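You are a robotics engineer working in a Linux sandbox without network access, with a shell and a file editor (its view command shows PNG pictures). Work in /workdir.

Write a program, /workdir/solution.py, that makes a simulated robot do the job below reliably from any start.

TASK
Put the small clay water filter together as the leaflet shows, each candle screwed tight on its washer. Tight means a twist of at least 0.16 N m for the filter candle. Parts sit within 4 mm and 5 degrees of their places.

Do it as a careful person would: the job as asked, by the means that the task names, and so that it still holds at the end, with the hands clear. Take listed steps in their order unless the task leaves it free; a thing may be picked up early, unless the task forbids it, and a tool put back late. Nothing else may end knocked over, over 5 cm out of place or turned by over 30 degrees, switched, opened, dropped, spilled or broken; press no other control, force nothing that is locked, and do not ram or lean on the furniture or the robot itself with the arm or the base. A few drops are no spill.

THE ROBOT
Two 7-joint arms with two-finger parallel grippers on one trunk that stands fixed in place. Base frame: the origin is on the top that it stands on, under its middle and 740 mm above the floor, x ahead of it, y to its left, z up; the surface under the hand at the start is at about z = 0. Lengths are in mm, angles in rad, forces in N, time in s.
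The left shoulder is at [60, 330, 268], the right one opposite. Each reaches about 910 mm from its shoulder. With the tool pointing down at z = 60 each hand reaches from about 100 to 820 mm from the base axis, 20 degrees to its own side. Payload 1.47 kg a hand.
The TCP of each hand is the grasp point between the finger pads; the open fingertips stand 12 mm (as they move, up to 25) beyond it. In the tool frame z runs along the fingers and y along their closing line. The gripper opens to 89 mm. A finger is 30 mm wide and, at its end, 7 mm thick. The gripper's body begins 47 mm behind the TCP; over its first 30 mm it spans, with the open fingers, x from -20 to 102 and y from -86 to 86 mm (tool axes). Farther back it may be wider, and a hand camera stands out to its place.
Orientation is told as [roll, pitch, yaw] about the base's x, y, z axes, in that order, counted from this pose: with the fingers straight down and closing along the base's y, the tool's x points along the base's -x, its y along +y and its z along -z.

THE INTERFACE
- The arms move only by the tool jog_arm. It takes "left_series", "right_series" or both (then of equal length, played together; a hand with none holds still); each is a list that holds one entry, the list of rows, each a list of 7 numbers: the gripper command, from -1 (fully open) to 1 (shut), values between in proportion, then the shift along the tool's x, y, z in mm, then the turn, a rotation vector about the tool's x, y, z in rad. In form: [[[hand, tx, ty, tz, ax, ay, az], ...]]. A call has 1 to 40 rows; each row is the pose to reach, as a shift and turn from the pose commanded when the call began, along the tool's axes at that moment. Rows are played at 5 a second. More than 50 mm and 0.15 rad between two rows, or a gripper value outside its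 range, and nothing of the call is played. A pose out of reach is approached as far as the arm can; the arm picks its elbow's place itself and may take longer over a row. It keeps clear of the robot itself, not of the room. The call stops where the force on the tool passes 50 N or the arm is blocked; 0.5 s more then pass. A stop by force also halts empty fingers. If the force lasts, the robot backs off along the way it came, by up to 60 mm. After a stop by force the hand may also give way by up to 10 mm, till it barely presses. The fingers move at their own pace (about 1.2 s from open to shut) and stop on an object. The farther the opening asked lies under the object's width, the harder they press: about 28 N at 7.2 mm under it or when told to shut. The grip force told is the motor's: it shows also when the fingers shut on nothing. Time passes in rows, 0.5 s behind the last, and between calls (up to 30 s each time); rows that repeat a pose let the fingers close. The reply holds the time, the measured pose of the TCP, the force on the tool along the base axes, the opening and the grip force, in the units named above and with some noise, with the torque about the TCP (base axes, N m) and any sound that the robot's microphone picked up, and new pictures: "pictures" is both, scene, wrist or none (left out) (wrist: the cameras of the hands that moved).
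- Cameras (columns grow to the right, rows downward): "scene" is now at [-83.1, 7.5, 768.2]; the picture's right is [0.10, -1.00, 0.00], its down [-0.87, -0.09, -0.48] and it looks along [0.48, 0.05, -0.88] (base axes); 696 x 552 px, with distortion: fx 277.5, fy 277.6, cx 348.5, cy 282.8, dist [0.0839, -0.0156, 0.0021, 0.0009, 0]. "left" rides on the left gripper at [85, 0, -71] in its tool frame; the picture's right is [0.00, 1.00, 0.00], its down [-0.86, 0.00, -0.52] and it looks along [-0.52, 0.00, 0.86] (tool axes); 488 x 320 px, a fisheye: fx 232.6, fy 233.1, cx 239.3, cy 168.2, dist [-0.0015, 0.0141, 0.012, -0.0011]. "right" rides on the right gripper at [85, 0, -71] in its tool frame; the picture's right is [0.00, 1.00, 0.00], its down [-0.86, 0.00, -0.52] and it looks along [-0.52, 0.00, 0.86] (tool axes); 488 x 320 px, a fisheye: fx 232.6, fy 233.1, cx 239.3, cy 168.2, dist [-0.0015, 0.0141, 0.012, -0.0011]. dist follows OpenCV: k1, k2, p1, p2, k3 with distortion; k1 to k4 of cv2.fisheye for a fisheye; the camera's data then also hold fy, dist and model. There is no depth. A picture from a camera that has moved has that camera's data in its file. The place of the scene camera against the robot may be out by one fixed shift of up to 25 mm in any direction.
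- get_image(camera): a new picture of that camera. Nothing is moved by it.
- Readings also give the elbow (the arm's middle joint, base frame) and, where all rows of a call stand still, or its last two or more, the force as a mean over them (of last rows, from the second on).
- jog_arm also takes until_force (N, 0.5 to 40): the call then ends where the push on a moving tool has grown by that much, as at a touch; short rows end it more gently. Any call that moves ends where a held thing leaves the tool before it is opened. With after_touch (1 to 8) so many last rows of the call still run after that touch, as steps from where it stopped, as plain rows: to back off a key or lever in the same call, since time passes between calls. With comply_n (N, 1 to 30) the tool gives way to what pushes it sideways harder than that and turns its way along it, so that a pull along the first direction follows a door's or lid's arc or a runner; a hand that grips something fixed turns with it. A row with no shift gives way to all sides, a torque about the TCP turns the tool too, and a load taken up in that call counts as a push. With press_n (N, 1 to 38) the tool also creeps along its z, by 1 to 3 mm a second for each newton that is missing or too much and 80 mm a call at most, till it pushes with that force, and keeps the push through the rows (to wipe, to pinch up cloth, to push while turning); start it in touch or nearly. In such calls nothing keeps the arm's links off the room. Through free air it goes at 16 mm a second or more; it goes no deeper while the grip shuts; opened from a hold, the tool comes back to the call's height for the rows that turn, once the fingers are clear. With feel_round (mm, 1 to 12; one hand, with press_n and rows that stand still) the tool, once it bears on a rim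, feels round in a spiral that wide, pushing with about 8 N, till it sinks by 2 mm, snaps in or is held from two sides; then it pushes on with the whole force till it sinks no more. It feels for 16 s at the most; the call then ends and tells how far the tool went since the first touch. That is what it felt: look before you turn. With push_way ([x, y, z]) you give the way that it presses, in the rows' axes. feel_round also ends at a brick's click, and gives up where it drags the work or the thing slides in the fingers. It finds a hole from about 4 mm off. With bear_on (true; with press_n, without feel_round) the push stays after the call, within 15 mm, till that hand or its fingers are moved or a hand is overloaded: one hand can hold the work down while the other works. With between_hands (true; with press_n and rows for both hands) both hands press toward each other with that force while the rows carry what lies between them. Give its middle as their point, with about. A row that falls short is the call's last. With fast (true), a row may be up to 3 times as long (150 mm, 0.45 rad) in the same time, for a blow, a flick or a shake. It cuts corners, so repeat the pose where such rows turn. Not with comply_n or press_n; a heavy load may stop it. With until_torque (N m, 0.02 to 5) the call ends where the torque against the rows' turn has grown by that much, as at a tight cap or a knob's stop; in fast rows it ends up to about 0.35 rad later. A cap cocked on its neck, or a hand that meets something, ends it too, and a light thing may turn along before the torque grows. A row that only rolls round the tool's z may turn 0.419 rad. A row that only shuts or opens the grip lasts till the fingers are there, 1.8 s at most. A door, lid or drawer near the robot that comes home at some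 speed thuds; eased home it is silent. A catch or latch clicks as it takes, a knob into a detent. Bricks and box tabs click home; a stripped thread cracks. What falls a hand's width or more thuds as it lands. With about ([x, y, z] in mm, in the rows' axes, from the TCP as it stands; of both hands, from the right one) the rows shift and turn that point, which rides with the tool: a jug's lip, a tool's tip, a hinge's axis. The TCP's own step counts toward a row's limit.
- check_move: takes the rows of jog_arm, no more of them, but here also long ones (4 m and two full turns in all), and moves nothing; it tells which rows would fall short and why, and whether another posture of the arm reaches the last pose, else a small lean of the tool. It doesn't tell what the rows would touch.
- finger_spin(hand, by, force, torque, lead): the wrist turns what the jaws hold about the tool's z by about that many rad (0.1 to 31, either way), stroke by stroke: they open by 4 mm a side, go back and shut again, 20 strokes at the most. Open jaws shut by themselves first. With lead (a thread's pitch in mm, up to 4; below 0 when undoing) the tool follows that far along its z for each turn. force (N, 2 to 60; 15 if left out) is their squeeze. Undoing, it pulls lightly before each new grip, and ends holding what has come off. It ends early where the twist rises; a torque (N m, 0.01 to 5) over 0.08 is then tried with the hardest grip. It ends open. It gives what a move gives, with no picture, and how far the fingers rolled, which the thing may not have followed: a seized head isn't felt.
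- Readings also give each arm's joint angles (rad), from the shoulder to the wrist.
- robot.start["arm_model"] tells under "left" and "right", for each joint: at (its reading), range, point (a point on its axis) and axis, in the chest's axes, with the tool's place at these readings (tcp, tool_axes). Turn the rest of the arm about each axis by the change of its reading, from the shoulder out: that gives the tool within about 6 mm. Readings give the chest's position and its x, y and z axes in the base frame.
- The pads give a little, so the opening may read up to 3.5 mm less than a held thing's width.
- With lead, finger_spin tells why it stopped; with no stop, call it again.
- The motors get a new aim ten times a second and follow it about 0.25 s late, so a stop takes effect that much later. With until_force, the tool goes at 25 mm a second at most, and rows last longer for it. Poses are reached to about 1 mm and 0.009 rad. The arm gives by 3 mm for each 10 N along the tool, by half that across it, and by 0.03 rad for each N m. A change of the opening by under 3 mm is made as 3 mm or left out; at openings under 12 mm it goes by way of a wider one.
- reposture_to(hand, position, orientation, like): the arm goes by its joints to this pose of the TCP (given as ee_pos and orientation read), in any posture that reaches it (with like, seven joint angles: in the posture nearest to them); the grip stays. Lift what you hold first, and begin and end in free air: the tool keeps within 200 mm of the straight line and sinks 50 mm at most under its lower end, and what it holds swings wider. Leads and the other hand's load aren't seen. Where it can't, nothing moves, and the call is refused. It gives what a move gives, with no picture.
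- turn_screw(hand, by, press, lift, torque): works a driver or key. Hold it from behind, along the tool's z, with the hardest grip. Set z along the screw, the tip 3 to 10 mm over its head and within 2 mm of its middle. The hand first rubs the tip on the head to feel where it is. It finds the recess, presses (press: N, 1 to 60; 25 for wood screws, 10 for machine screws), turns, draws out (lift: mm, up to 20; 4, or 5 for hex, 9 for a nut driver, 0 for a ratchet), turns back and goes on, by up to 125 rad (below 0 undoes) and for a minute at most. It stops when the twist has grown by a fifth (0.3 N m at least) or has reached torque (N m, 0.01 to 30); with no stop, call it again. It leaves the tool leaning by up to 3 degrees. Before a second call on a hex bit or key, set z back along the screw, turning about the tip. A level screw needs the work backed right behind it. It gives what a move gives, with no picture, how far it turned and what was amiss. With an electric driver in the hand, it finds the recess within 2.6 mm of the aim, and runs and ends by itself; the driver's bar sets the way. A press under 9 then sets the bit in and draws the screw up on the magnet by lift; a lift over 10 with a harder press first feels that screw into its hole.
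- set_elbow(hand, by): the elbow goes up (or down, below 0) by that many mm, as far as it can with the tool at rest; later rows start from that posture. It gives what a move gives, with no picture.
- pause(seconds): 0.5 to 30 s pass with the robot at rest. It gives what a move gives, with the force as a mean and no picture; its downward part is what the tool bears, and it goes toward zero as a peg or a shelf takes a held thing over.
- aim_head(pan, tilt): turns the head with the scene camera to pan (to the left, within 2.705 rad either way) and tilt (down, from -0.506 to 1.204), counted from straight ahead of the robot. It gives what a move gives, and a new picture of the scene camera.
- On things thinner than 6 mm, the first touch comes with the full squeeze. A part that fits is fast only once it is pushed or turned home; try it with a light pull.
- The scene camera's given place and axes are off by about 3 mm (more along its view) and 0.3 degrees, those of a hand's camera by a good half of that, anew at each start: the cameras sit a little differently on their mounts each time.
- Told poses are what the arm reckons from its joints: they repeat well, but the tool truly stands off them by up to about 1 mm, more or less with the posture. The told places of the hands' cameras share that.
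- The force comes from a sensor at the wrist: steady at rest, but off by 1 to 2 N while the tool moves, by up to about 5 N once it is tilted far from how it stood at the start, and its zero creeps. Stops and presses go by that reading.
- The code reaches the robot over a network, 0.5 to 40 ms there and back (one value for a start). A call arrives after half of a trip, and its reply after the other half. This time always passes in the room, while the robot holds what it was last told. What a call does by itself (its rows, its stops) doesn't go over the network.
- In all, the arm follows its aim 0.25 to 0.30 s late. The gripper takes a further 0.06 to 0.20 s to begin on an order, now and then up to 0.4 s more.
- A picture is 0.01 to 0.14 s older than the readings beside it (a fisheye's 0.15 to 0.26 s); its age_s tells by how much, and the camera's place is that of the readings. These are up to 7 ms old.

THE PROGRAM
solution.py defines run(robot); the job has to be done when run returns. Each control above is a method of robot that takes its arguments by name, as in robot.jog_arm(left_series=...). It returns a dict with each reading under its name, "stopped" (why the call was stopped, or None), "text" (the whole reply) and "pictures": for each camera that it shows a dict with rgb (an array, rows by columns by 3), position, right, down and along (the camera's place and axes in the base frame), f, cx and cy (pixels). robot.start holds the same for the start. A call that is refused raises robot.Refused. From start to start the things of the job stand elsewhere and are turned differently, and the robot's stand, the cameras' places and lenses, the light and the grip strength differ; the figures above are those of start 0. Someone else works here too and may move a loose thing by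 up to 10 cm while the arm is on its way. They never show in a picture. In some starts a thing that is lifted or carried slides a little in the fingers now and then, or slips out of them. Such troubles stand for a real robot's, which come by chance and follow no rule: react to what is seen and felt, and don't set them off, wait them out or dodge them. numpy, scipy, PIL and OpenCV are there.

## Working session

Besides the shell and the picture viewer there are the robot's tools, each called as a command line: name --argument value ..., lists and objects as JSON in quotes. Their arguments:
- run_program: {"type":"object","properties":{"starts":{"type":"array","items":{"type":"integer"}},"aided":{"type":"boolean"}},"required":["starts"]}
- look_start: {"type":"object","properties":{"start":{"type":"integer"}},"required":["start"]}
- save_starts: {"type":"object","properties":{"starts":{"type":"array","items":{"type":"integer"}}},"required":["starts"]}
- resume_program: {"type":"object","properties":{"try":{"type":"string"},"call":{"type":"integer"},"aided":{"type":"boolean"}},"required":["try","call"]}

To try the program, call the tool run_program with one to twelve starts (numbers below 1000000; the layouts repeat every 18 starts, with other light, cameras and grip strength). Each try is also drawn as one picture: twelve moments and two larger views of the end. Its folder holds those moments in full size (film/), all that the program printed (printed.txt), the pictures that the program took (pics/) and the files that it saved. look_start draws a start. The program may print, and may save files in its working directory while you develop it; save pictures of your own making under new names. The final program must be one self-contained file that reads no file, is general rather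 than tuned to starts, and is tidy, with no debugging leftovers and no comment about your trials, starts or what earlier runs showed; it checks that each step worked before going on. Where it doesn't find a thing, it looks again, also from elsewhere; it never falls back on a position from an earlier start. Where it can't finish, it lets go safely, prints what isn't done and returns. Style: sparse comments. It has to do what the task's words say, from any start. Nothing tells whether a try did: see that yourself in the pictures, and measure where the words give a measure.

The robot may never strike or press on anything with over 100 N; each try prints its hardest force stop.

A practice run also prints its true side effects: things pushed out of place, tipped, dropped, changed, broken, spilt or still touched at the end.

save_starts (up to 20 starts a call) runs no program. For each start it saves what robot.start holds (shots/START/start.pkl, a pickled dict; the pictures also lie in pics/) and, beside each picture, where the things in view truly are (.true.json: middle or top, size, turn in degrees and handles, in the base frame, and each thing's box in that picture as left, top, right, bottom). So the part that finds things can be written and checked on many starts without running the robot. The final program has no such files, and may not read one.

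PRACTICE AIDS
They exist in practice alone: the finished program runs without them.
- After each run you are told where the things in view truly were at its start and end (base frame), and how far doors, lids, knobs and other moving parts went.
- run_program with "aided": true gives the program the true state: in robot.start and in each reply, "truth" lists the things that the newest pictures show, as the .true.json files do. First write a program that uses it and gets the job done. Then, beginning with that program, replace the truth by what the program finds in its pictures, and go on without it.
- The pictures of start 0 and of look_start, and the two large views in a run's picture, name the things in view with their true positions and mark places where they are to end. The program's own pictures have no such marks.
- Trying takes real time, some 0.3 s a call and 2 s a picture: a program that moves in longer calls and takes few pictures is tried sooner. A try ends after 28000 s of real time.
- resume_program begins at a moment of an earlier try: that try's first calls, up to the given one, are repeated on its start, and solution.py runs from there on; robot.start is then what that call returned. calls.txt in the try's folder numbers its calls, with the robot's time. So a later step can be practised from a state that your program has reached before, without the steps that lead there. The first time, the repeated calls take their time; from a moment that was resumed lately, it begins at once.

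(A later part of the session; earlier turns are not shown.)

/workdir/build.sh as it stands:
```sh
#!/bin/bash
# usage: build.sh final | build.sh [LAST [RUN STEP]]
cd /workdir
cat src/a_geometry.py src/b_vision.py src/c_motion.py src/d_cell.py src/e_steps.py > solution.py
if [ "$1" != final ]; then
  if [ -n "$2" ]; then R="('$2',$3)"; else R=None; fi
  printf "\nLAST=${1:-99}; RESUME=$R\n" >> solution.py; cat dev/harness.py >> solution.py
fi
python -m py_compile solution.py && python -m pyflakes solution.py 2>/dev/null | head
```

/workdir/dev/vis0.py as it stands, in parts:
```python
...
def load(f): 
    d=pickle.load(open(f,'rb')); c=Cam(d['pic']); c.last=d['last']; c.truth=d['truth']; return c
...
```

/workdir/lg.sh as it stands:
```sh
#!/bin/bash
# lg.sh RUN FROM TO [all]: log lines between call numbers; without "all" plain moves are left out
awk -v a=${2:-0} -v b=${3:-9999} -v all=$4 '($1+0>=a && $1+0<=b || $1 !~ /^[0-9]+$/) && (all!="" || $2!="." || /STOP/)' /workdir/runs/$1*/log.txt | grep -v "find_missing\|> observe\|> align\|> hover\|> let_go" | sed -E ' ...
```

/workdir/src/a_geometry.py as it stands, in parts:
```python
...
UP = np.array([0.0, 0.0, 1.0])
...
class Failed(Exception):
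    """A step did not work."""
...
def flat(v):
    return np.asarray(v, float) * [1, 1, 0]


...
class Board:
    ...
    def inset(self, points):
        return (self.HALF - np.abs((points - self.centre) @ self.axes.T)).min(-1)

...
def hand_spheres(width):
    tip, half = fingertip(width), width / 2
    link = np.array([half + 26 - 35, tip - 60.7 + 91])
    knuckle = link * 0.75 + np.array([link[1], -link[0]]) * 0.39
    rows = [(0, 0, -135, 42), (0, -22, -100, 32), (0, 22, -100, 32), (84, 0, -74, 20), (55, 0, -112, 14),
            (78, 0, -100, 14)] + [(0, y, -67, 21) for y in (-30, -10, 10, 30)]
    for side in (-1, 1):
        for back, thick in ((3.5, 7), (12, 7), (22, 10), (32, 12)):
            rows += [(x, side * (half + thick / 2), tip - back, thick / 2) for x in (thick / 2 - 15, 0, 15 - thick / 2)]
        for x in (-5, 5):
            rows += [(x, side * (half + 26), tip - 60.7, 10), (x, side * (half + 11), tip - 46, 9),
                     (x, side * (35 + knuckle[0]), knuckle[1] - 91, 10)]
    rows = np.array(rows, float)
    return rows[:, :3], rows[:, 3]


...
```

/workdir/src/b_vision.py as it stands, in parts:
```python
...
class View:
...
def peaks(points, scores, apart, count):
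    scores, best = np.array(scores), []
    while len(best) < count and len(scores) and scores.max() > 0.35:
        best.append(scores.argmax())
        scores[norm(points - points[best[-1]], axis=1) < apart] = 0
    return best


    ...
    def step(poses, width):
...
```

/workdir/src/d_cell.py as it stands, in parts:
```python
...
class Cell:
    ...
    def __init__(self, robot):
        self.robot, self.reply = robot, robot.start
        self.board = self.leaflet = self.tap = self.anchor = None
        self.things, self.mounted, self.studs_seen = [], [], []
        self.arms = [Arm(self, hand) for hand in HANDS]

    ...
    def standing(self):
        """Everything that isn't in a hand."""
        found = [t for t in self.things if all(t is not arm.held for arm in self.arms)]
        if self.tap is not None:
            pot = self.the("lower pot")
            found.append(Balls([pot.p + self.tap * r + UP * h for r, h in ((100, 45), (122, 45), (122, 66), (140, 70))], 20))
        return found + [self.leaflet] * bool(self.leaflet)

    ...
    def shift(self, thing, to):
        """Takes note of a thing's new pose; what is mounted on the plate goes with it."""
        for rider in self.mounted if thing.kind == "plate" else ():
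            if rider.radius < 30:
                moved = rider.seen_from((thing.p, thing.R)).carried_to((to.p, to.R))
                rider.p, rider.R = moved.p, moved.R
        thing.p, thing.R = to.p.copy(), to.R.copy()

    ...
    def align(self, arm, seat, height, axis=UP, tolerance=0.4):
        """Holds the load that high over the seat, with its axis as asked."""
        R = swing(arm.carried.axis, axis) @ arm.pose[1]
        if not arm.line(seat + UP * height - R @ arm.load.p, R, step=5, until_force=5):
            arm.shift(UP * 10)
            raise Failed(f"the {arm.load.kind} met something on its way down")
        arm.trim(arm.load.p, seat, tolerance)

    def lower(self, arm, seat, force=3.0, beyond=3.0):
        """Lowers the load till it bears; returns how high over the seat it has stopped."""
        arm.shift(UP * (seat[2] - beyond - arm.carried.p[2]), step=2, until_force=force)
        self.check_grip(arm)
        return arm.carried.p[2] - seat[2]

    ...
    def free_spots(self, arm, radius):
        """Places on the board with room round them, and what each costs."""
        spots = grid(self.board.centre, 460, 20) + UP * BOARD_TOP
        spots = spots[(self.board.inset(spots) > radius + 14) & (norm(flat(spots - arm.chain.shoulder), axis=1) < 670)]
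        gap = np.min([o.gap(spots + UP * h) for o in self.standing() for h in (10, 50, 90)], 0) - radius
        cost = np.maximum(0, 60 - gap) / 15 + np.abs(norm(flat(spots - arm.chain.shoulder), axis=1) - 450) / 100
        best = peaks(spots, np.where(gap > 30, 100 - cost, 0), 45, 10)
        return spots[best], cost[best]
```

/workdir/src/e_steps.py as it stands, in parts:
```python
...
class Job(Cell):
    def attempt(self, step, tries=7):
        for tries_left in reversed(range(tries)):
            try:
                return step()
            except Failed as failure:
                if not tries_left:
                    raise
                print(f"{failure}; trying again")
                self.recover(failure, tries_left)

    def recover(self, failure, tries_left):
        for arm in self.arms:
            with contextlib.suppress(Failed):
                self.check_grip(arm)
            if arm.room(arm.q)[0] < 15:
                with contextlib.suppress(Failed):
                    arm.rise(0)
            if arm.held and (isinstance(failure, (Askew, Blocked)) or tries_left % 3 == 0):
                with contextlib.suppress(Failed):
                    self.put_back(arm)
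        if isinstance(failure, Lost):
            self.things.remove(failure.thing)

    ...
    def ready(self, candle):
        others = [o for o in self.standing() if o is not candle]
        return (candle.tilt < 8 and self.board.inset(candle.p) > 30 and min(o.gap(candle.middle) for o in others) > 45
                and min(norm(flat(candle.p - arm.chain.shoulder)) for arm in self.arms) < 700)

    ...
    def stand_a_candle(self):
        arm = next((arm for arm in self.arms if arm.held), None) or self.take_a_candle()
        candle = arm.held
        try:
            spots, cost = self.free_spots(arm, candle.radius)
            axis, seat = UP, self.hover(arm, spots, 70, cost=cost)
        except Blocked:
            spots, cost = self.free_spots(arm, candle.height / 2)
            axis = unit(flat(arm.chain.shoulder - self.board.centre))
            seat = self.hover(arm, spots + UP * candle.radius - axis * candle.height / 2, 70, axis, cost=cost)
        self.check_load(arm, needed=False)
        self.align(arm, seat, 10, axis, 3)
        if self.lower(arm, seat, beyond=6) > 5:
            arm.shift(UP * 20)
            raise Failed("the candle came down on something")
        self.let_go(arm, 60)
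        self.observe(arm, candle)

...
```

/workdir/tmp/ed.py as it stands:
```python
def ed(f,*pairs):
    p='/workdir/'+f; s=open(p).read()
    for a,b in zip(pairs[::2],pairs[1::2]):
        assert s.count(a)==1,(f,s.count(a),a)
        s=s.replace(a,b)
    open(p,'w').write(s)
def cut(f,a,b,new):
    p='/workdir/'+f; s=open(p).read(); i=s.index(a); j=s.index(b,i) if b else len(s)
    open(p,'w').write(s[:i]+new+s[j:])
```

View /workdir/tmp/v.png

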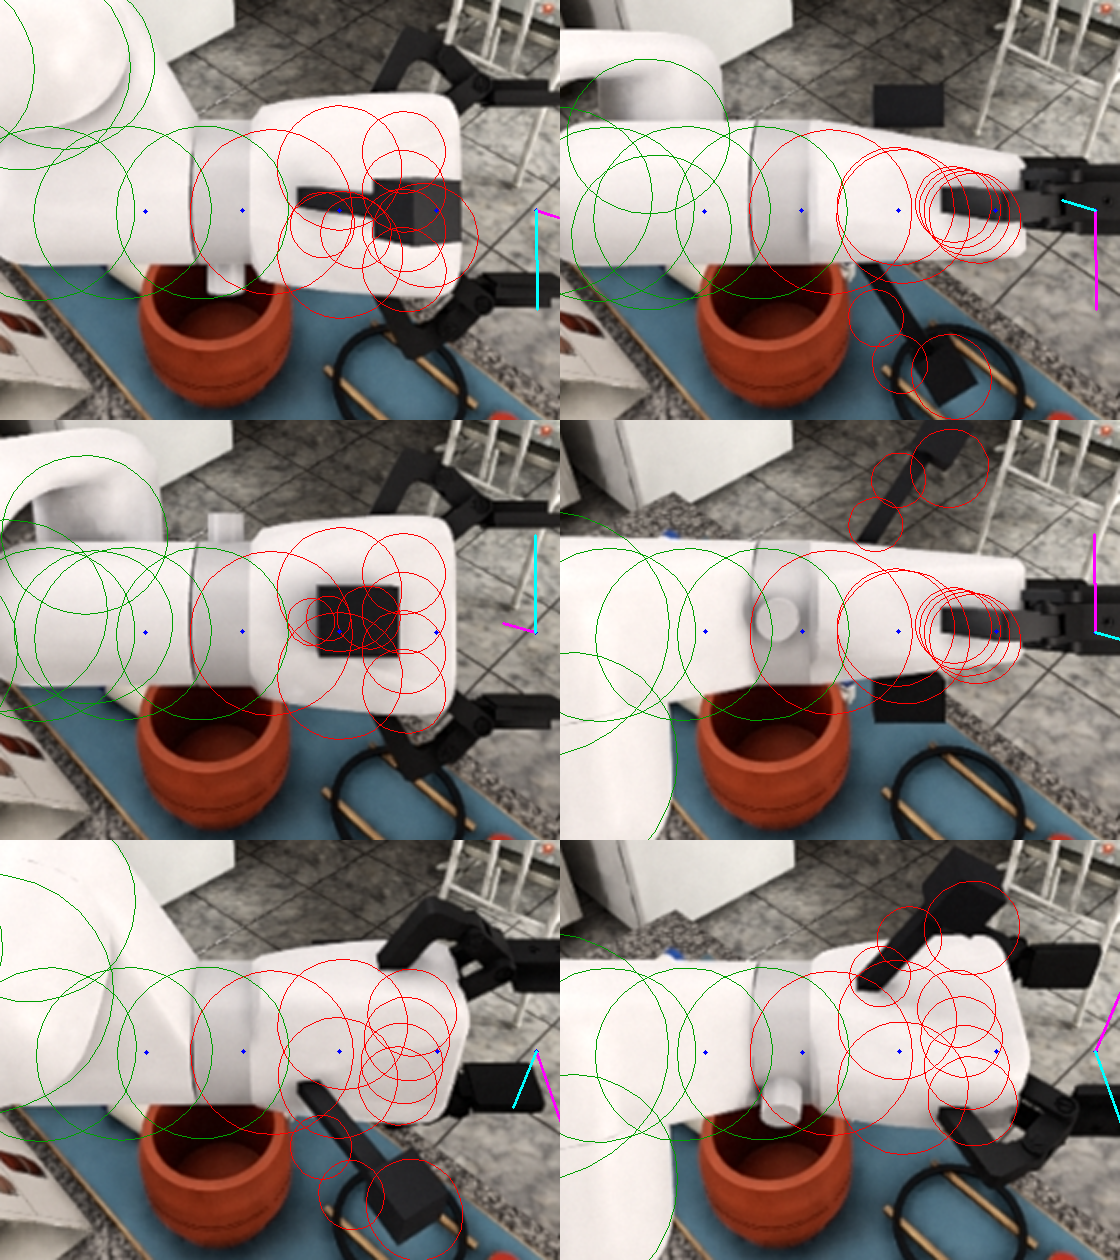

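```bash
cd /workdir && cat > tmp/p2.py <<'EOF'
import sys; sys.path.insert(0,'tmp')
from ed import *
ed('src/a_geometry.py','''    rows = [(0, 0, -135, 42), (0, -22, -100, 32), (0, 22, -100, 32), (84, 0, -74, 20), (55, 0, -112, 14),
            (78, 0, -100, 14)] + [(0, y, -67, 21) for y in (-30, -10, 10, 30)]
    for side in (-1, 1):
''','''    rows = [(88, 0, -81, 21), (68, 0, -106, 12), (48, 0, -120, 12), (0, 44, -169, 13)]
    for side in (-1, 1):
        rows += [(0, side * 14, -135, 37), (0, side * 22, -100, 32), (0, side * 10, -67, 21), (0, side * 30, -67, 21)]
        rows += [(x, side * 38, -58, 12) for x in (-10, 10)] + [(-43, side * 7, z, 15) for z in (-97, -115)]
''')
ed('src/d_cell.py','''        spots = spots[(self.board.inset(spots) > radius + 14) & (norm(flat(spots - arm.chain.shoulder), axis=1) < 670)]
        gap = np.min([o.gap(spots + UP * h) for o in self.standing() for h in (10, 50, 90)], 0) - radius
        cost = np.maximum(0, 60 - gap) / 15 + np.abs(norm(flat(spots - arm.chain.shoulder), axis=1) - 450) / 100
        best = peaks(spots, np.where(gap > 30, 100 - cost, 0), 45, 10)
        return spots[best], cost[best]''','''        reach = np.max([norm(flat(spots - a.chain.shoulder), axis=1) for a in (arm, self.arms[0])], 0)
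        gap = self.elbow_room(spots) - radius
        cost = np.maximum(0, 60 - gap) / 15 + np.abs(reach - 450) / 100
        best = peaks(spots, np.where((gap > 30) & (reach < 680) & (self.board.inset(spots) > radius + 14), 100 - cost, 0), 45, 14)
        return spots[best], cost[best]

    def elbow_room(self, spots, but=None):
        """How far places on the board are from other things, and from the room that the hand needs at a washer."""
        gaps = [o.gap(spots + UP * h) for o in self.standing() if o is not but for h in (10, 50, 90)]
        gaps += [norm(flat(spots - t.p), axis=-1) - (60 if t.kind == "washer" else t.radius)
                 for t in self.things if t.kind != "candle"]
        return np.min(gaps + [norm(spots - snag, axis=-1) for snag in self.snags], 0)''',
'self.things, self.mounted, self.studs_seen = [], [], []','self.things, self.mounted, self.studs_seen, self.snags = [], [], [], []')
ed('src/e_steps.py','''        others = [o for o in self.standing() if o is not candle]
        return (candle.tilt < 8 and self.board.inset(candle.p) > 30 and min(o.gap(candle.middle) for o in others) > 45
                and min(norm(flat(candle.p - arm.chain.shoulder)) for arm in self.arms) < 700)''',
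'''        return (candle.tilt < 8 and self.board.inset(candle.p) > 30 and self.elbow_room(candle.p, candle) > 45
                and norm(flat(candle.p - self.arms[0].chain.shoulder)) < 700)''',
'''        self.align(arm, seat, 10, axis, 3)
        if self.lower(arm, seat, beyond=6) > 5:
            arm.shift(UP * 20)
            raise Failed("the candle came down on something")
''','''        self.snags.append(seat)
        self.align(arm, seat, 10, axis, 3)
        if self.lower(arm, seat, beyond=6) > 5:
            arm.shift(UP * 20)
            raise Failed("the candle came down on something")
        self.snags.pop()
''','''        for tries_left in reversed(range(tries)):
            try:
                return step()
            except Failed as failure:
                if not tries_left:
                    raise
                print(f"{failure}; trying again")
                self.recover(failure, tries_left)

    def recover(self, failure, tries_left):''','''        for failures in range(1, tries):
            try:
                return step()
            except Failed as failure:
                print(f"{failure}; trying again")
                self.recover(failure, failures)
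        return step()

    def recover(self, failure, failures):''','tries_left % 3 == 0','failures % 3 == 0')
EOF
python tmp/p2.py && ./build.sh 5 '018_start3' 1
```

```text
(no output)
```

resume_program --try "018_start3" --call 59 --aided true

```text
start 3: the program ran to its end; ended at 431 s after 252 calls; force stops 0; side effects: none; picture: runs/020_start3/film.png
truly, at the start (base frame, mm): candle plate middle [117.0, -145.0, 27.0], turned 45.0 degrees; rubber washer middle [197.0, -327.0, 21.0], turned 45.0 degrees; rubber washer middle [236.0, -287.0, 21.0], turned 45.0 degrees; rubber washer middle [276.0, -247.0, 21.0], turned 45.0 degrees; sealing ring middle [325.0, -134.0, 23.0], turned 45.0 degrees; upper clay pot middle [598.0, 336.0, 71.0], turned 45.0 degrees; clay lid middle [587.0, 127.0, 35.0], turned 45.0 degrees; filter candle middle [748.0, 309.0, 34.0], turned -122.0 degrees; filter candle middle [707.0, 207.0, 34.0], turned 69.0 degrees; filter candle middle [480.0, 203.0, 34.0], turned -36.0 degrees; lower clay pot middle [393.0, 59.0, 85.0], turned 45.0 degrees; filter board middle [407.0, 46.0, 10.0], turned 45.0 degrees; filter leaflet middle [414.0, 448.0, 133.0], turned 44.0 degrees
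truly, at the end (base frame, mm): candle plate middle [370.0, 82.0, 164.0], turned 79.0 degrees; rubber washer middle [197.0, -327.0, 21.0], turned 45.0 degrees; rubber washer middle [236.0, -287.0, 21.0], turned 45.0 degrees; rubber washer middle [276.0, -248.0, 21.0], turned 45.0 degrees; sealing ring middle [325.0, -134.0, 23.0], turned 45.0 degrees; upper clay pot middle [598.0, 336.0, 71.0], turned 45.0 degrees; clay lid middle [580.0, 125.0, 35.0], turned 41.0 degrees; filter candle middle [245.0, -13.0, 58.0], turned -141.0 degrees; filter candle middle [727.0, 287.0, 58.0], turned 161.0 degrees; filter candle middle [707.0, 207.0, 58.0], turned 157.0 degrees; filter leaflet middle [414.0, 448.0, 133.0], turned 44.0 degrees
the plate doesn't go into the pot's mouth; trying again
the grasp missed the washer; trying again
the grasp missed the washer; trying again
the grasp missed the washer; trying again
the grasp missed the washer; trying again
the grasp missed the washer; trying again
the grasp missed the washer; trying again
Stopped: the grasp missed the washer. Not done: washer 1, washer 2, washer 3, candle 1, candle 2, candle 3, centring the plate, the sealing ring, the upper pot, the lid.
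```

```bash
cd /workdir; ./lg.sh 020 0 200
```

```text
 59 #### step 1 call 59 cpu 1
 59 > stand_a_candle
 59 > pick L <candle [746.3 307.4 34.3] tilt 90.3>
 63 = measure True q0.94 [v17] <candle [746.5 307.4 34.2] tilt 90.3> err[-1.5 -1.6 0.2] tt90 ty-122.0
 63 = approach [732.4 312.2 44.5] z[2. 2.4 -9.5] x[-8.4 5.4 -0.4] cost 6.3 q[0.1 0.6 0. 1.5 -0.4 0.8 2.9]
 67 = measure True q0.90 [v17,v18] <candle [746.5 307.7 34.2] tilt 90.2> err[-1.5 -1.3 0.2] tt90 ty-122.0
 [726. 286. 12.]] 70
 71 ! approach Blocked the left hand has no free way in
 71 ! hover Blocked the left hand has no free way in
 71 = approach [213.8 -6.1 45.3] z[1.3 0.9 -9.9] x[-7.7 6.4 -0.4] cost 3.2 q[1.2 -0.1 0. 2.5 -0.2 0.8 -2.5]
 76 = check_load q0.72/0.72 v19 mid [-15.1 0.1 12.] axis [57.2 -0. -2.7] err[0.2 -0.4 -0.1] tt90 ty-129.0
 78 . jog l t114 [213.4 -5.8 45.2] w 43.6 g 27.2 F [0.1 0.2 0.3] Mz 0.02 q7 -2.38 {'until_force': 3.0} STOP 7 force on the tool changed
 78 = lower -0.3 off [0.7 -0.2 -0.3]
 84 = measure True q0.90 [v20] <candle [225. -15.5 34.1] tilt 90.1> err[0. 0.5 0.1] tt90 ty-129.0
 84 > stand_a_candle
 84 > pick L <candle [704. 205.8 34.3] tilt 90.1>
 88 = measure True q0.92 [v21] <candle [705.4 207.4 34.1] tilt 90.1> err[-2.6 -0.6 0.1] tt90 ty69.0
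 88 = approach [718.6 202.2 45.1] z[-0. 0. -10.] x[9.3 -3.6 -0.] cost 2.8 q[0.2 0.8 0. 1.2 -0. 1.2 -0.2]
 91 = measure True q0.92 [v21,v22] <candle [705.3 207.4 33.5] tilt 90.4> err[-2.7 -0.6 -0.5] tt90 ty69.0
 [726. 286. 12.]] 70
 95 = approach [723.1 275.4 71.7] z[2.6 9.7 0.] x[0. -0. 10.] cost 10.1 q[0.5 1.2 0. 1.1 -1.4 1.7 2.2]
 99 = check_load q0.52/0.57 v23 mid [-15. 0.1 11.] axis [57.3 0.1 0.4] err[-0.9 -1.4 -1.5] tt0 ty161.0
 101 . jog l t148 [723.1 275.5 71.2] w 43.6 g 27.5 F [0.2 -0.1 0.] Mz 0.05 q7 2.27 {'until_force': 3.0} STOP 8 force on the tool changed
 101 = lower -0.9 off [0. 0.3 -0.9]
 108 = measure True q0.89 [v24] <candle [726. 286. 56.1] tilt 0.1> err[-1. -1. -1.9] tt0 ty161.0
 108 > stand_a_candle
 110 > pick R <candle [225. -15.5 34.1] tilt 90.1>
 115 = measure True q0.90 [v25] <candle [226. -16.4 34.3] tilt 90.1> err[1. -0.4 0.3] tt90 ty-129.0
 115 = approach [214.6 -6.8 45.2] z[1.2 -1. -9.9] x[-7.6 6.3 -1.6] cost 2.2 q[1.2 -0.1 0. 2.5 -0.2 0.8 -1.1]
 118 = measure True q0.90 [v25,v26] <candle [225.9 -16.6 35.3] tilt 90.6> err[0.9 -0.6 1.3] tt90 ty-129.0
 122 = approach [252.1 -23.1 71.9] z[-5.8 8. -1.5] x[-0.9 1.2 9.9] cost 7.2 q[0.3 0.2 0. 2.5 1.2 1.5 -2.8]
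 126 = check_load q0.54/0.54 v27 mid [-12.8 0. 13.3] axis [56.6 0.1 -9.2] err[0.3 -1. -0.9] tt0 ty-141.0
 128 . jog r t185 [252.1 -22.5 71.9] w 43.6 g 26.3 F [0.7 -0.4 0.8] Mz 0.05 q7 -2.93 {'until_force': 3.0} STOP 7 force on the tool changed
 128 = lower -0.1 off [-0.5 0.6 -0.1]
 135 = measure True q0.89 [v28] <candle [245.7 -12.2 57.2] tilt 0.1> err[0.7 0.8 -0.8] tt0 ty-141.0
 135 > stand_a_candle
 137 > pick L <candle [478.7 203.8 35.3] tilt 90.0>
 141 = measure True q0.92 [v29] <candle [476.7 204. 35.] tilt 90.0> err[-1.3 -0. 1.] tt90 ty-36.0
 141 = approach [468.5 192.5 46.] z[0. 0. -10.] x[5.8 8.1 0.] cost 9.0 q[0.3 0. 0. 2.3 -0. 0.8 1.3]
 144 = measure True q0.82 [v29,v30] <candle [477.1 203.8 33.8] tilt 89.9> err[-0.9 -0.2 -0.2] tt90 ty-36.0
 148 ! approach Blocked the left hand has no free way in
 148 ! hover Blocked the left hand has no free way in
 148 = approach [435.9 236.3 45.3] z[-1. -1.3 -9.9] x[7.8 -6.3 0.] cost 3.1 q[0.2 -0. 0. 2.4 0.2 0.8 -0.6]
 151 = check_load q0.78/0.78 v31 mid [14.3 0.3 10.8] axis [-57.3 -0.3 -0.3] err[-1.1 -0.2 0.7] tt90 ty-129.0
 153 . jog l t222 [436.4 236.3 45.2] w 43.6 g 27.5 F [-0.4 0.2 0.6] Mz -0.02 q7 -0.70 {'until_force': 3.0} STOP 7 force on the tool changed
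 153 = lower 0.1 off [0.3 -0.3 0.1]
 159 = measure True q0.89 [v32] <candle [443.8 222.6 34.4] tilt 90.0> err[-1.2 -0.4 0.4] tt90 ty-129.0
 159 > stand_a_candle
 159 > pick L <candle [443.8 222.6 34.4] tilt 90.0>
 163 = measure True q0.90 [v33] <candle [443.9 222.6 34.2] tilt 90.0> err[-1.1 -0.4 0.2] tt90 ty-129.0
 163 = approach [433. 232.6 45.1] z[0.5 -1.5 -9.9] x[-7.8 6.2 -1.4] cost 3.1 q[0.2 -0.2 0. 2.6 0.2 0.7 2.5]
 166 = measure True q0.91 [v33,v34] <candle [444.1 222.5 34.4] tilt 90.5> err[-0.9 -0.5 0.4] tt90 ty-129.0
 170 = approach [701.9 195.5 71.8] z[3.3 9.3 -1.4] x[0.5 1.3 9.9] cost 9.0 q[0.6 1.1 0. 1.1 -1.3 1.7 2.2]
 175 = check_load q0.62/0.64 v35 mid [-13.5 0.1 13.4] axis [56.6 -0.1 -8.6] err[-1.1 -1.4 -0.7] tt0 ty157.0
 177 . jog l t257 [702.2 195.3 72.2] w 43.6 g 27.5 F [0.2 -0.3 0.3] Mz 0.05 q7 2.27 {'until_force': 3.0} STOP 8 force on the tool changed
 177 = lower -0.4 off [0. -0.1 -0.4]
 184 = measure True q0.89 [v36] <candle [706. 206.3 56.6] tilt 0.1> err[-1. -0.7 -1.4] tt0 ty157.0
 184 #### step 2 call 184 cpu 13
 184 > place_plate
 186 > pick R <plate [116.3 -143.5 26.8] tilt 0.2>
 190 = measure True q0.95 [v37] <plate [116.7 -144.7 27.4] tilt 0.1> err[-0.3 0.3 0.4] tt0 ty45.0 yaw 14.5 [0, 1, 2]
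 190 = approach [174.7 -86.8 51.9] z[0. 0. -10.] x[-7.1 7.1 0.] cost 0.0 q[1.1 -0.6 0. 2.9 -0. 0.8 -1.2]
 193 = measure True q0.97 [v37,v38] <plate [116.5 -144.7 26.9] tilt 0.3> err[-0.5 0.3 -0.1] tt0 ty45.0 yaw 14.5 [0, 1, 2]
```

```bash
cd /workdir && ./lg.sh 020 193 262 | cut -c1-160; ./lg.sh 020 228 240 all
```

```text
 [726. 286. 12.]] 70
 [726. 286. 12.]] 70
 193 = measure True q0.97 [v37,v38] <plate [116.5 -144.7 26.9] tilt 0.3> err[-0.5 0.3 -0.1] tt0 ty45.0 yaw 14.5 [0, 1, 2]
 201 = measure True q0.85 [v39] <lower pot [369.7 81.2 85.] tilt 1.2> err[-1.3 0.3 -0.] tt0 ty45.0
 201 = approach [383. 161.5 188.3] z[0.1 -0. -10.] x[-9.8 1.8 -0.1] cost 0.0 q[1. 0.4 0. 1.5 -0. 1.2 -2.]
 204 = check_load q0.91/0.91 v40 mid [0.3 -81.2 24.1] axis [0. -0.7 -57.3] err[-0.1 0.6 1.4] tt1 ty79.0
 206 . jog r t296 [384.2 160.8 192.7] w 4.8 g 26.7 F [0.1 0.1 -1.5] Mz 0.0 q7 -1.95 {'until_force': 3.0} STOP 7 force on the tool changed
 206 = lower 5.7 off [0.5 -0.2 5.7]
 207 ! place_plate Failed the plate doesn't go into the pot's mouth
 207 > recover the plate doesn't go into the pot's mout 1
 207 > place_plate
 210 = measure True q0.91 [v41] <lower pot [370.1 81.9 85.] tilt 1.3> err[-0.9 1. -0.] tt0 ty45.0
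 210 = approach [383.7 161.8 187.1] z[-0. -0.1 -10.] x[-9.8 1.8 0.] cost 0.0 q[1. 0.4 0. 1.5 -0. 1.3 -2.]
 213 = check_load q0.92/0.92 v42 mid [0.3 -81.1 23.7] axis [-0.3 -0.7 -57.3] err[-0.7 0.8 1.3] tt1 ty79.0
 215 . jog r t306 [384.1 162.1 188.2] w 4.8 g 26.8 F [0.7 -0.4 0.1] Mz 0.05 q7 -1.95 {'until_force': 3.0} STOP 9 force on the tool changed
 215 = lower 1.6 off [0.6 0.4 1.6]
 224 = measure True q0.95 [v43,v44] <plate [369.2 81.3 164.1] tilt 1.1> err[-0.8 -0.7 0.1] tt0 ty79.0 yaw 49.5 [0, 1, 2]
 224 #### step 3 call 224 cpu 18
 224 > place_washer 0
 224 > pick R <washer [274.7 -246.5 21.3] tilt 0.3>
 229 = measure True q0.93 [v45] <washer [275.9 -247.7 21.3] tilt 0.3> err[-0.1 -0.7 0.3] tt0 ty45.0
 229 = approach [275.9 -247.7 42.3] z[0. 0. -10.] x[7.1 7.1 0.] cost 0.0 q[1.3 -1.2 -1. 2.9 -0.9 1.3 0.3]
 232 = measure True q0.97 [v45,v46] <washer [276. -247.5 24.1] tilt 0.3> err[-0. -0.5 3.1] tt0 ty45.0
 237 ! pick Failed the grasp missed the washer
 237 ! place_washer Failed the grasp missed the washer
 237 > recover the grasp missed the washer 1
 237 > place_washer 0
 237 > pick R <washer [276. -247.5 24.1] tilt 0.3>
 241 = measure True q0.93 [v47] <washer [275.2 -246.7 24.1] tilt 0.4> err[0.2 -0.7 3.1] tt0 ty45.0
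 241 = approach [275.2 -246.7 45.1] z[0. 0. -10.] x[7.1 7.1 0.] cost 0.0 q[1.3 -1.2 -1. 2.9 -0.9 1.4 0.3]
 244 = measure True q0.97 [v47,v48] <washer [275. -246.5 22.9] tilt 0.3> err[-0. -0.5 1.9] tt0 ty45.0
 249 ! pick Failed the grasp missed the washer
 249 ! place_washer Failed the grasp missed the washer
 249 > recover the grasp missed the washer 2
 249 > place_washer 0
 249 > pick R <washer [275. -246.5 21.] tilt 0.3>
 253 = measure True q0.93 [v49] <washer [274.9 -246.6 21.1] tilt 0.3> err[-0.1 -0.6 0.1] tt0 ty45.0
 253 = approach [274.9 -246.6 42.1] z[0. 0. -10.] x[7.1 7.1 0.] cost 0.0 q[1.3 -1.2 -1. 2.9 -0.9 1.3 0.3]
 256 = measure True q0.97 [v49,v50] <washer [275. -246.5 23.2] tilt 0.2> err[0. -0.5 2.2] tt0 ty45.0
 261 ! pick Failed the grasp missed the washer
 261 ! place_washer Failed the grasp missed the washer
 261 > recover the grasp missed the washer 3
 261 > place_washer 0
 261 > pick R <washer [275. -246.5 21.] tilt 0.2>
 [726. 286. 12.]] 70
 [726. 286. 12.]] 70
 229 = measure True q0.93 [v45] <washer [275.9 -247.7 21.3] tilt 0.3> err[-0.1 -0.7 0.3] tt0 ty45.0
 229 = approach [275.9 -247.7 42.3] z[0. 0. -10.] x[7.1 7.1 0.] cost 0.0 q[1.3 -1.2 -1. 2.9 -0.9 1.3 0.3]
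 230 . rep r t327 [275.7 -247.5 117.8] w 48.0 g 0.1 F [-0.2 0. -0.3] Mz 0.01 q7 0.29 
 232 = measure True q0.97 [v45,v46] <washer [276. -247.5 24.1] tilt 0.3> err[-0. -0.5 3.1] tt0 ty45.0
 233 . jog r t329 [275.9 -247.6 89.4] w 48.0 g 0.1 F [0.3 0.1 -0.4] Mz 0.0 q7 0.30 
 234 . jog r t332 [275.8 -247.5 45.4] w 48.0 g 0.1 F [0.2 0.2 0.] Mz 0.01 q7 0.36 {'until_force': 4} 
 235 . jog r t334 [277.4 -248.3 47.6] w 28.4 g 6.1 F [0.7 -3.4 6.1] Mz 0.03 q7 0.36 
 236 . jog r t335 [277.2 -248.4 47.9] w 48.4 g 0.2 F [0.2 -0.1 -0.2] Mz 0.0 q7 0.35 
 237 . jog r t336 [275.5 -247.6 95.2] w 48.4 g 0.1 F [0.4 0.1 0.] Mz 0.0 q7 0.30 
 237 ! pick Failed the grasp missed the washer
 237 ! place_washer Failed the grasp missed the washer
 237 > recover the grasp missed the washer 1
 237 > place_washer 0
 237 > pick R <washer [276. -247.5 24.1] tilt 0.3>
 238 . jog r t337 [275.5 -247.7 95.1] w 48.4 g 0.0 F [0.4 0.2 0.1] Mz -0.01 q7 0.30 
 239 . rep r t339 [219.6 -247.9 192.] w 48.4 g 0.0 F [0.3 -0.1 -0.2] Mz 0.0 q7 0.48 
```

```bash
cd /workdir && ./lg.sh 020 245 260 all | grep "jog" | cut -c1-120; ls runs; ls runs/*start17* runs/*start35* | head -40; ls dev tmp
```

```text
 245 . jog r t345 [274.6 -246.3 87.] w 48.4 g 0.0 F [-0.1 0. 0.2] Mz 0.0 q7 0.32 
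 246 . jog r t347 [274.9 -246.3 42.2] w 48.4 g 0.1 F [0.3 0. 0.2] Mz 0.0 q7 0.38 {'until_force': 4} 
 247 . jog r t349 [274.9 -246.2 42.6] w 30.4 g 9.4 F [0.3 0. 0.4] Mz 0.0 q7 0.37 
 248 . jog r t350 [274.8 -246.2 41.6] w 48.0 g 0.1 F [-0.1 0.2 0.3] Mz 0.01 q7 0.38 
 249 . jog r t352 [274.8 -246.3 91.9] w 48.0 g 0.0 F [0.3 -0.1 0.] Mz -0.01 q7 0.31 
 250 . jog r t352 [274.8 -246.4 91.8] w 48.0 g 0.1 F [0.2 0. 0.] Mz 0.0 q7 0.31 
 257 . jog r t360 [274.9 -246.4 86.6] w 48.0 g 0.1 F [0.4 0.1 -0.1] Mz 0.0 q7 0.31 
 258 . jog r t362 [275.2 -246.4 42.1] w 48.0 g 0.2 F [0. 0. -0.1] Mz 0.0 q7 0.37 {'until_force': 4} 
 259 . jog r t364 [275.1 -246.4 42.] w 30.0 g 10.0 F [0. 0. -0.2] Mz 0.0 q7 0.37 
 260 . jog r t366 [275.2 -246.4 42.] w 47.6 g 0.0 F [0. 0. -0.1] Mz 0.01 q7 0.37 
002_start3
003_start17
004_start17
005_start17
006_start17
007_start0
007_start1
007_start10
007_start13
007_start2
007_start6
008_start2
009_start2
010_start2
011_start2
012_start2
013_start14
013_start5
014_start26
015_start18
015_start19
015_start20
015_start21
015_start24
015_start25
015_start28
015_start29
015_start31
015_start35
016_start3
017_start3
018_start3
019_start3
020_start3
runs/003_start17:
calls.txt
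cand1.pkl
cand2.pkl
cand3.pkl
film
film.png
lid1.pkl
pics
plate1.pkl
plate2.pkl
pot1.pkl
pot2.pkl
printed.txt
ring1.pkl
solution.py
up1.pkl
wash1.pkl
wash2.pkl

runs/004_start17:
calls.txt
film
film.png
pics
printed.txt
solution.py

runs/005_start17:
calls.txt
film
film.png
p0.pkl
p1.pkl
p10.pkl
p2.pkl
p3.pkl
p4.pkl
p5.pkl
p6.pkl
dev:
base.py
collect.py
harness.py
kin0.py
vis0.py

tmp:
a.py
col.py
det.py
ed.py
fit26.pkl
hand.py
leaf.py
lib.py
m0.png
m1.png
m2.png
mont.py
p1.py
p2.py
prof.py
shape.py
shape2.py
show.py
sph.py
t1.py
t2.py
t3.py
t4.py
t5.py
t6.py
tr.py
v.png
v1.png
```

```bash
cd /workdir && ls runs/003_start17/film runs/004_start17/film runs/005_start17/film runs/006_start17/film runs/015_start35/film | tr '\n' ' '; cat > tmp/c.py <<'EOF'
import json,glob
for s in range(18):
    seen={}
    for f in glob.glob(f'shots/{s}/pics/*.true.json'):
        d=json.load(open(f)); d=d if isinstance(d,list) else d.get('things',d)
        for x in d:
            if x['name']=='filter candle': seen[tuple(round(v) for v in x['centre'])]=(x.get('tilt'),x.get('yaw'))
    print(s,seen)
EOF
python tmp/c.py
```

```text
runs/003_start17/film: 00_0s.png 01_0s.png 02_6s.png 03_6s.png 04_12s.png 05_12s.png 06_19s.png 07_19s.png 08_25s.png 09_25s.png 10_30s.png 11_30s.png  runs/004_start17/film: 00_0s.png 01_7s.png 02_7s.png 03_13s.png 04_13s.png 05_19s.png 06_19s.png 07_24s.png 08_24s.png 09_29s.png 10_29s.png 11_31s.png  runs/005_start17/film: 00_0s.png 01_9s.png 02_9s.png 03_14s.png 04_14s.png 05_22s.png 06_22s.png 07_28s.png 08_28s.png 09_33s.png 10_33s.png 11_37s.png  runs/006_start17/film: 00_0s.png 01_9s.png 02_9s.png 03_15s.png 04_15s.png 05_20s.png 06_20s.png 07_26s.png 08_26s.png 09_32s.png 10_32s.png 11_36s.png  runs/015_start35/film: 00_0s.png 01_0s.png 02_0s.png 03_7s.png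 04_9s.png 05_9s.png 06_15s.png 07_15s.png 08_21s.png 09_26s.png 10_26s.png 11_26s.png 0 {(771, 226, 34): (90, 167.0), (714, 191, 58): (0, 45.0), (434, 265, 34): (90, 45.0)}
1 {(740, 291, 34): (90, -76.0), (835, 286, 22): (90, 50.0), (240, 22, 34): (90, -107.0)}
2 {(615, 570, 58): (0, 90.0), (653, 654, 27): (100, 166.0), (273, 212, 23): (92, 160.0)}
3 {(748, 309, 34): (90, -122.0), (707, 207, 34): (90, 69.0), (480, 203, 34): (90, -36.0)}
4 {(797, 211, 34): (90, 33.0), (765, 277, 34): (90, 117.0), (457, 199, 34): (90, -123.0)}
5 {(709, 238, 34): (90, 170.0), (879, 347, 22): (90, -106.0), (414, 248, 34): (90, -43.0)}
6 {(687, 220, 34): (90, 144.0), (740, 171, 34): (90, -47.0), (201, 61, 34): (90, 173.0)}
7 {(832, 305, 22): (90, -89.0), (732, 202, 34): (90, -132.0), (505, 246, 34): (90, 27.0)}
8 {(595, 536, 34): (90, 41.0), (580, 721, 22): (90, -40.0), (307, 167, 22): (90, -11.0)}
9 {(848, 292, 22): (90, -7.0), (742, 201, 34): (90, 90.0), (464, 274, 34): (90, 102.0)}
10 {(648, 518, 34): (90, -129.0), (558, 650, 27): (83, 9.0), (432, 329, 34): (90, 23.0)}
11 {(818, 237, 34): (90, -85.0), (766, 359, 22): (90, 31.0), (431, 226, 34): (90, -146.0)}
12 {(806, 217, 34): (90, 21.0), (738, 154, 34): (90, 18.0), (434, 212, 34): (90, -36.0)}
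13 {(596, 601, 34): (89, -53.0), (529, 637, 28): (102, 176.0), (411, 304, 34): (90, 14.0)}
14 {(641, 742, 22): (90, -74.0), (660, 478, 34): (90, 179.0), (425, 383, 34): (90, 144.0)}
15 {(803, 256, 34): (90, -169.0), (703, 258, 34): (90, 132.0), (429, 217, 34): (90, 131.0)}
16 {(628, 665, 22): (90, -143.0), (569, 572, 34): (90, -124.0), (423, 328, 34): (90, -1.0)}
17 {(640, 565, 34): (90, -136.0), (567, 608, 34): (90, -49.0), (411, 314, 34): (90, -31.0)}
```

```bash
cd /workdir && python -c "
from PIL import Image
import glob
rows=[]
o=Image.new('RGB',(1280,800))
for j,r in enumerate(['003_start17','004_start17','005_start17','006_start17']):
    fs=sorted(glob.glob(f'runs/{r}/film/*.png'))
    for i,k in enumerate([0,2,4,6,8,11]):
        a=Image.open(fs[k]).crop((130,20,343,220)); o.paste(a,(i*213,j*200))
o.save('tmp/v.png')"; cat runs/003_start17/calls.txt | cut -c1-150 | head -30
```

```text
1 2.4 s jog_arm
2 2.4 s get_image
3 4.1 s jog_arm
4 4.1 s get_image
5 6.3 s jog_arm
6 6.3 s get_image
7 8.2 s jog_arm
8 8.2 s get_image
9 10.4 s jog_arm
10 10.4 s get_image
11 12.1 s jog_arm
12 14.2 s jog_arm
13 14.2 s get_image
14 16.5 s jog_arm
15 16.6 s get_image
16 19.3 s jog_arm
17 21.4 s jog_arm
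18 21.4 s get_image
19 23.4 s jog_arm
20 23.4 s get_image
21 25.4 s jog_arm
22 25.4 s get_image
23 26.2 s jog_arm
24 26.2 s get_image
25 28.0 s jog_arm
26 29.5 s jog_arm
27 29.5 s get_image
```

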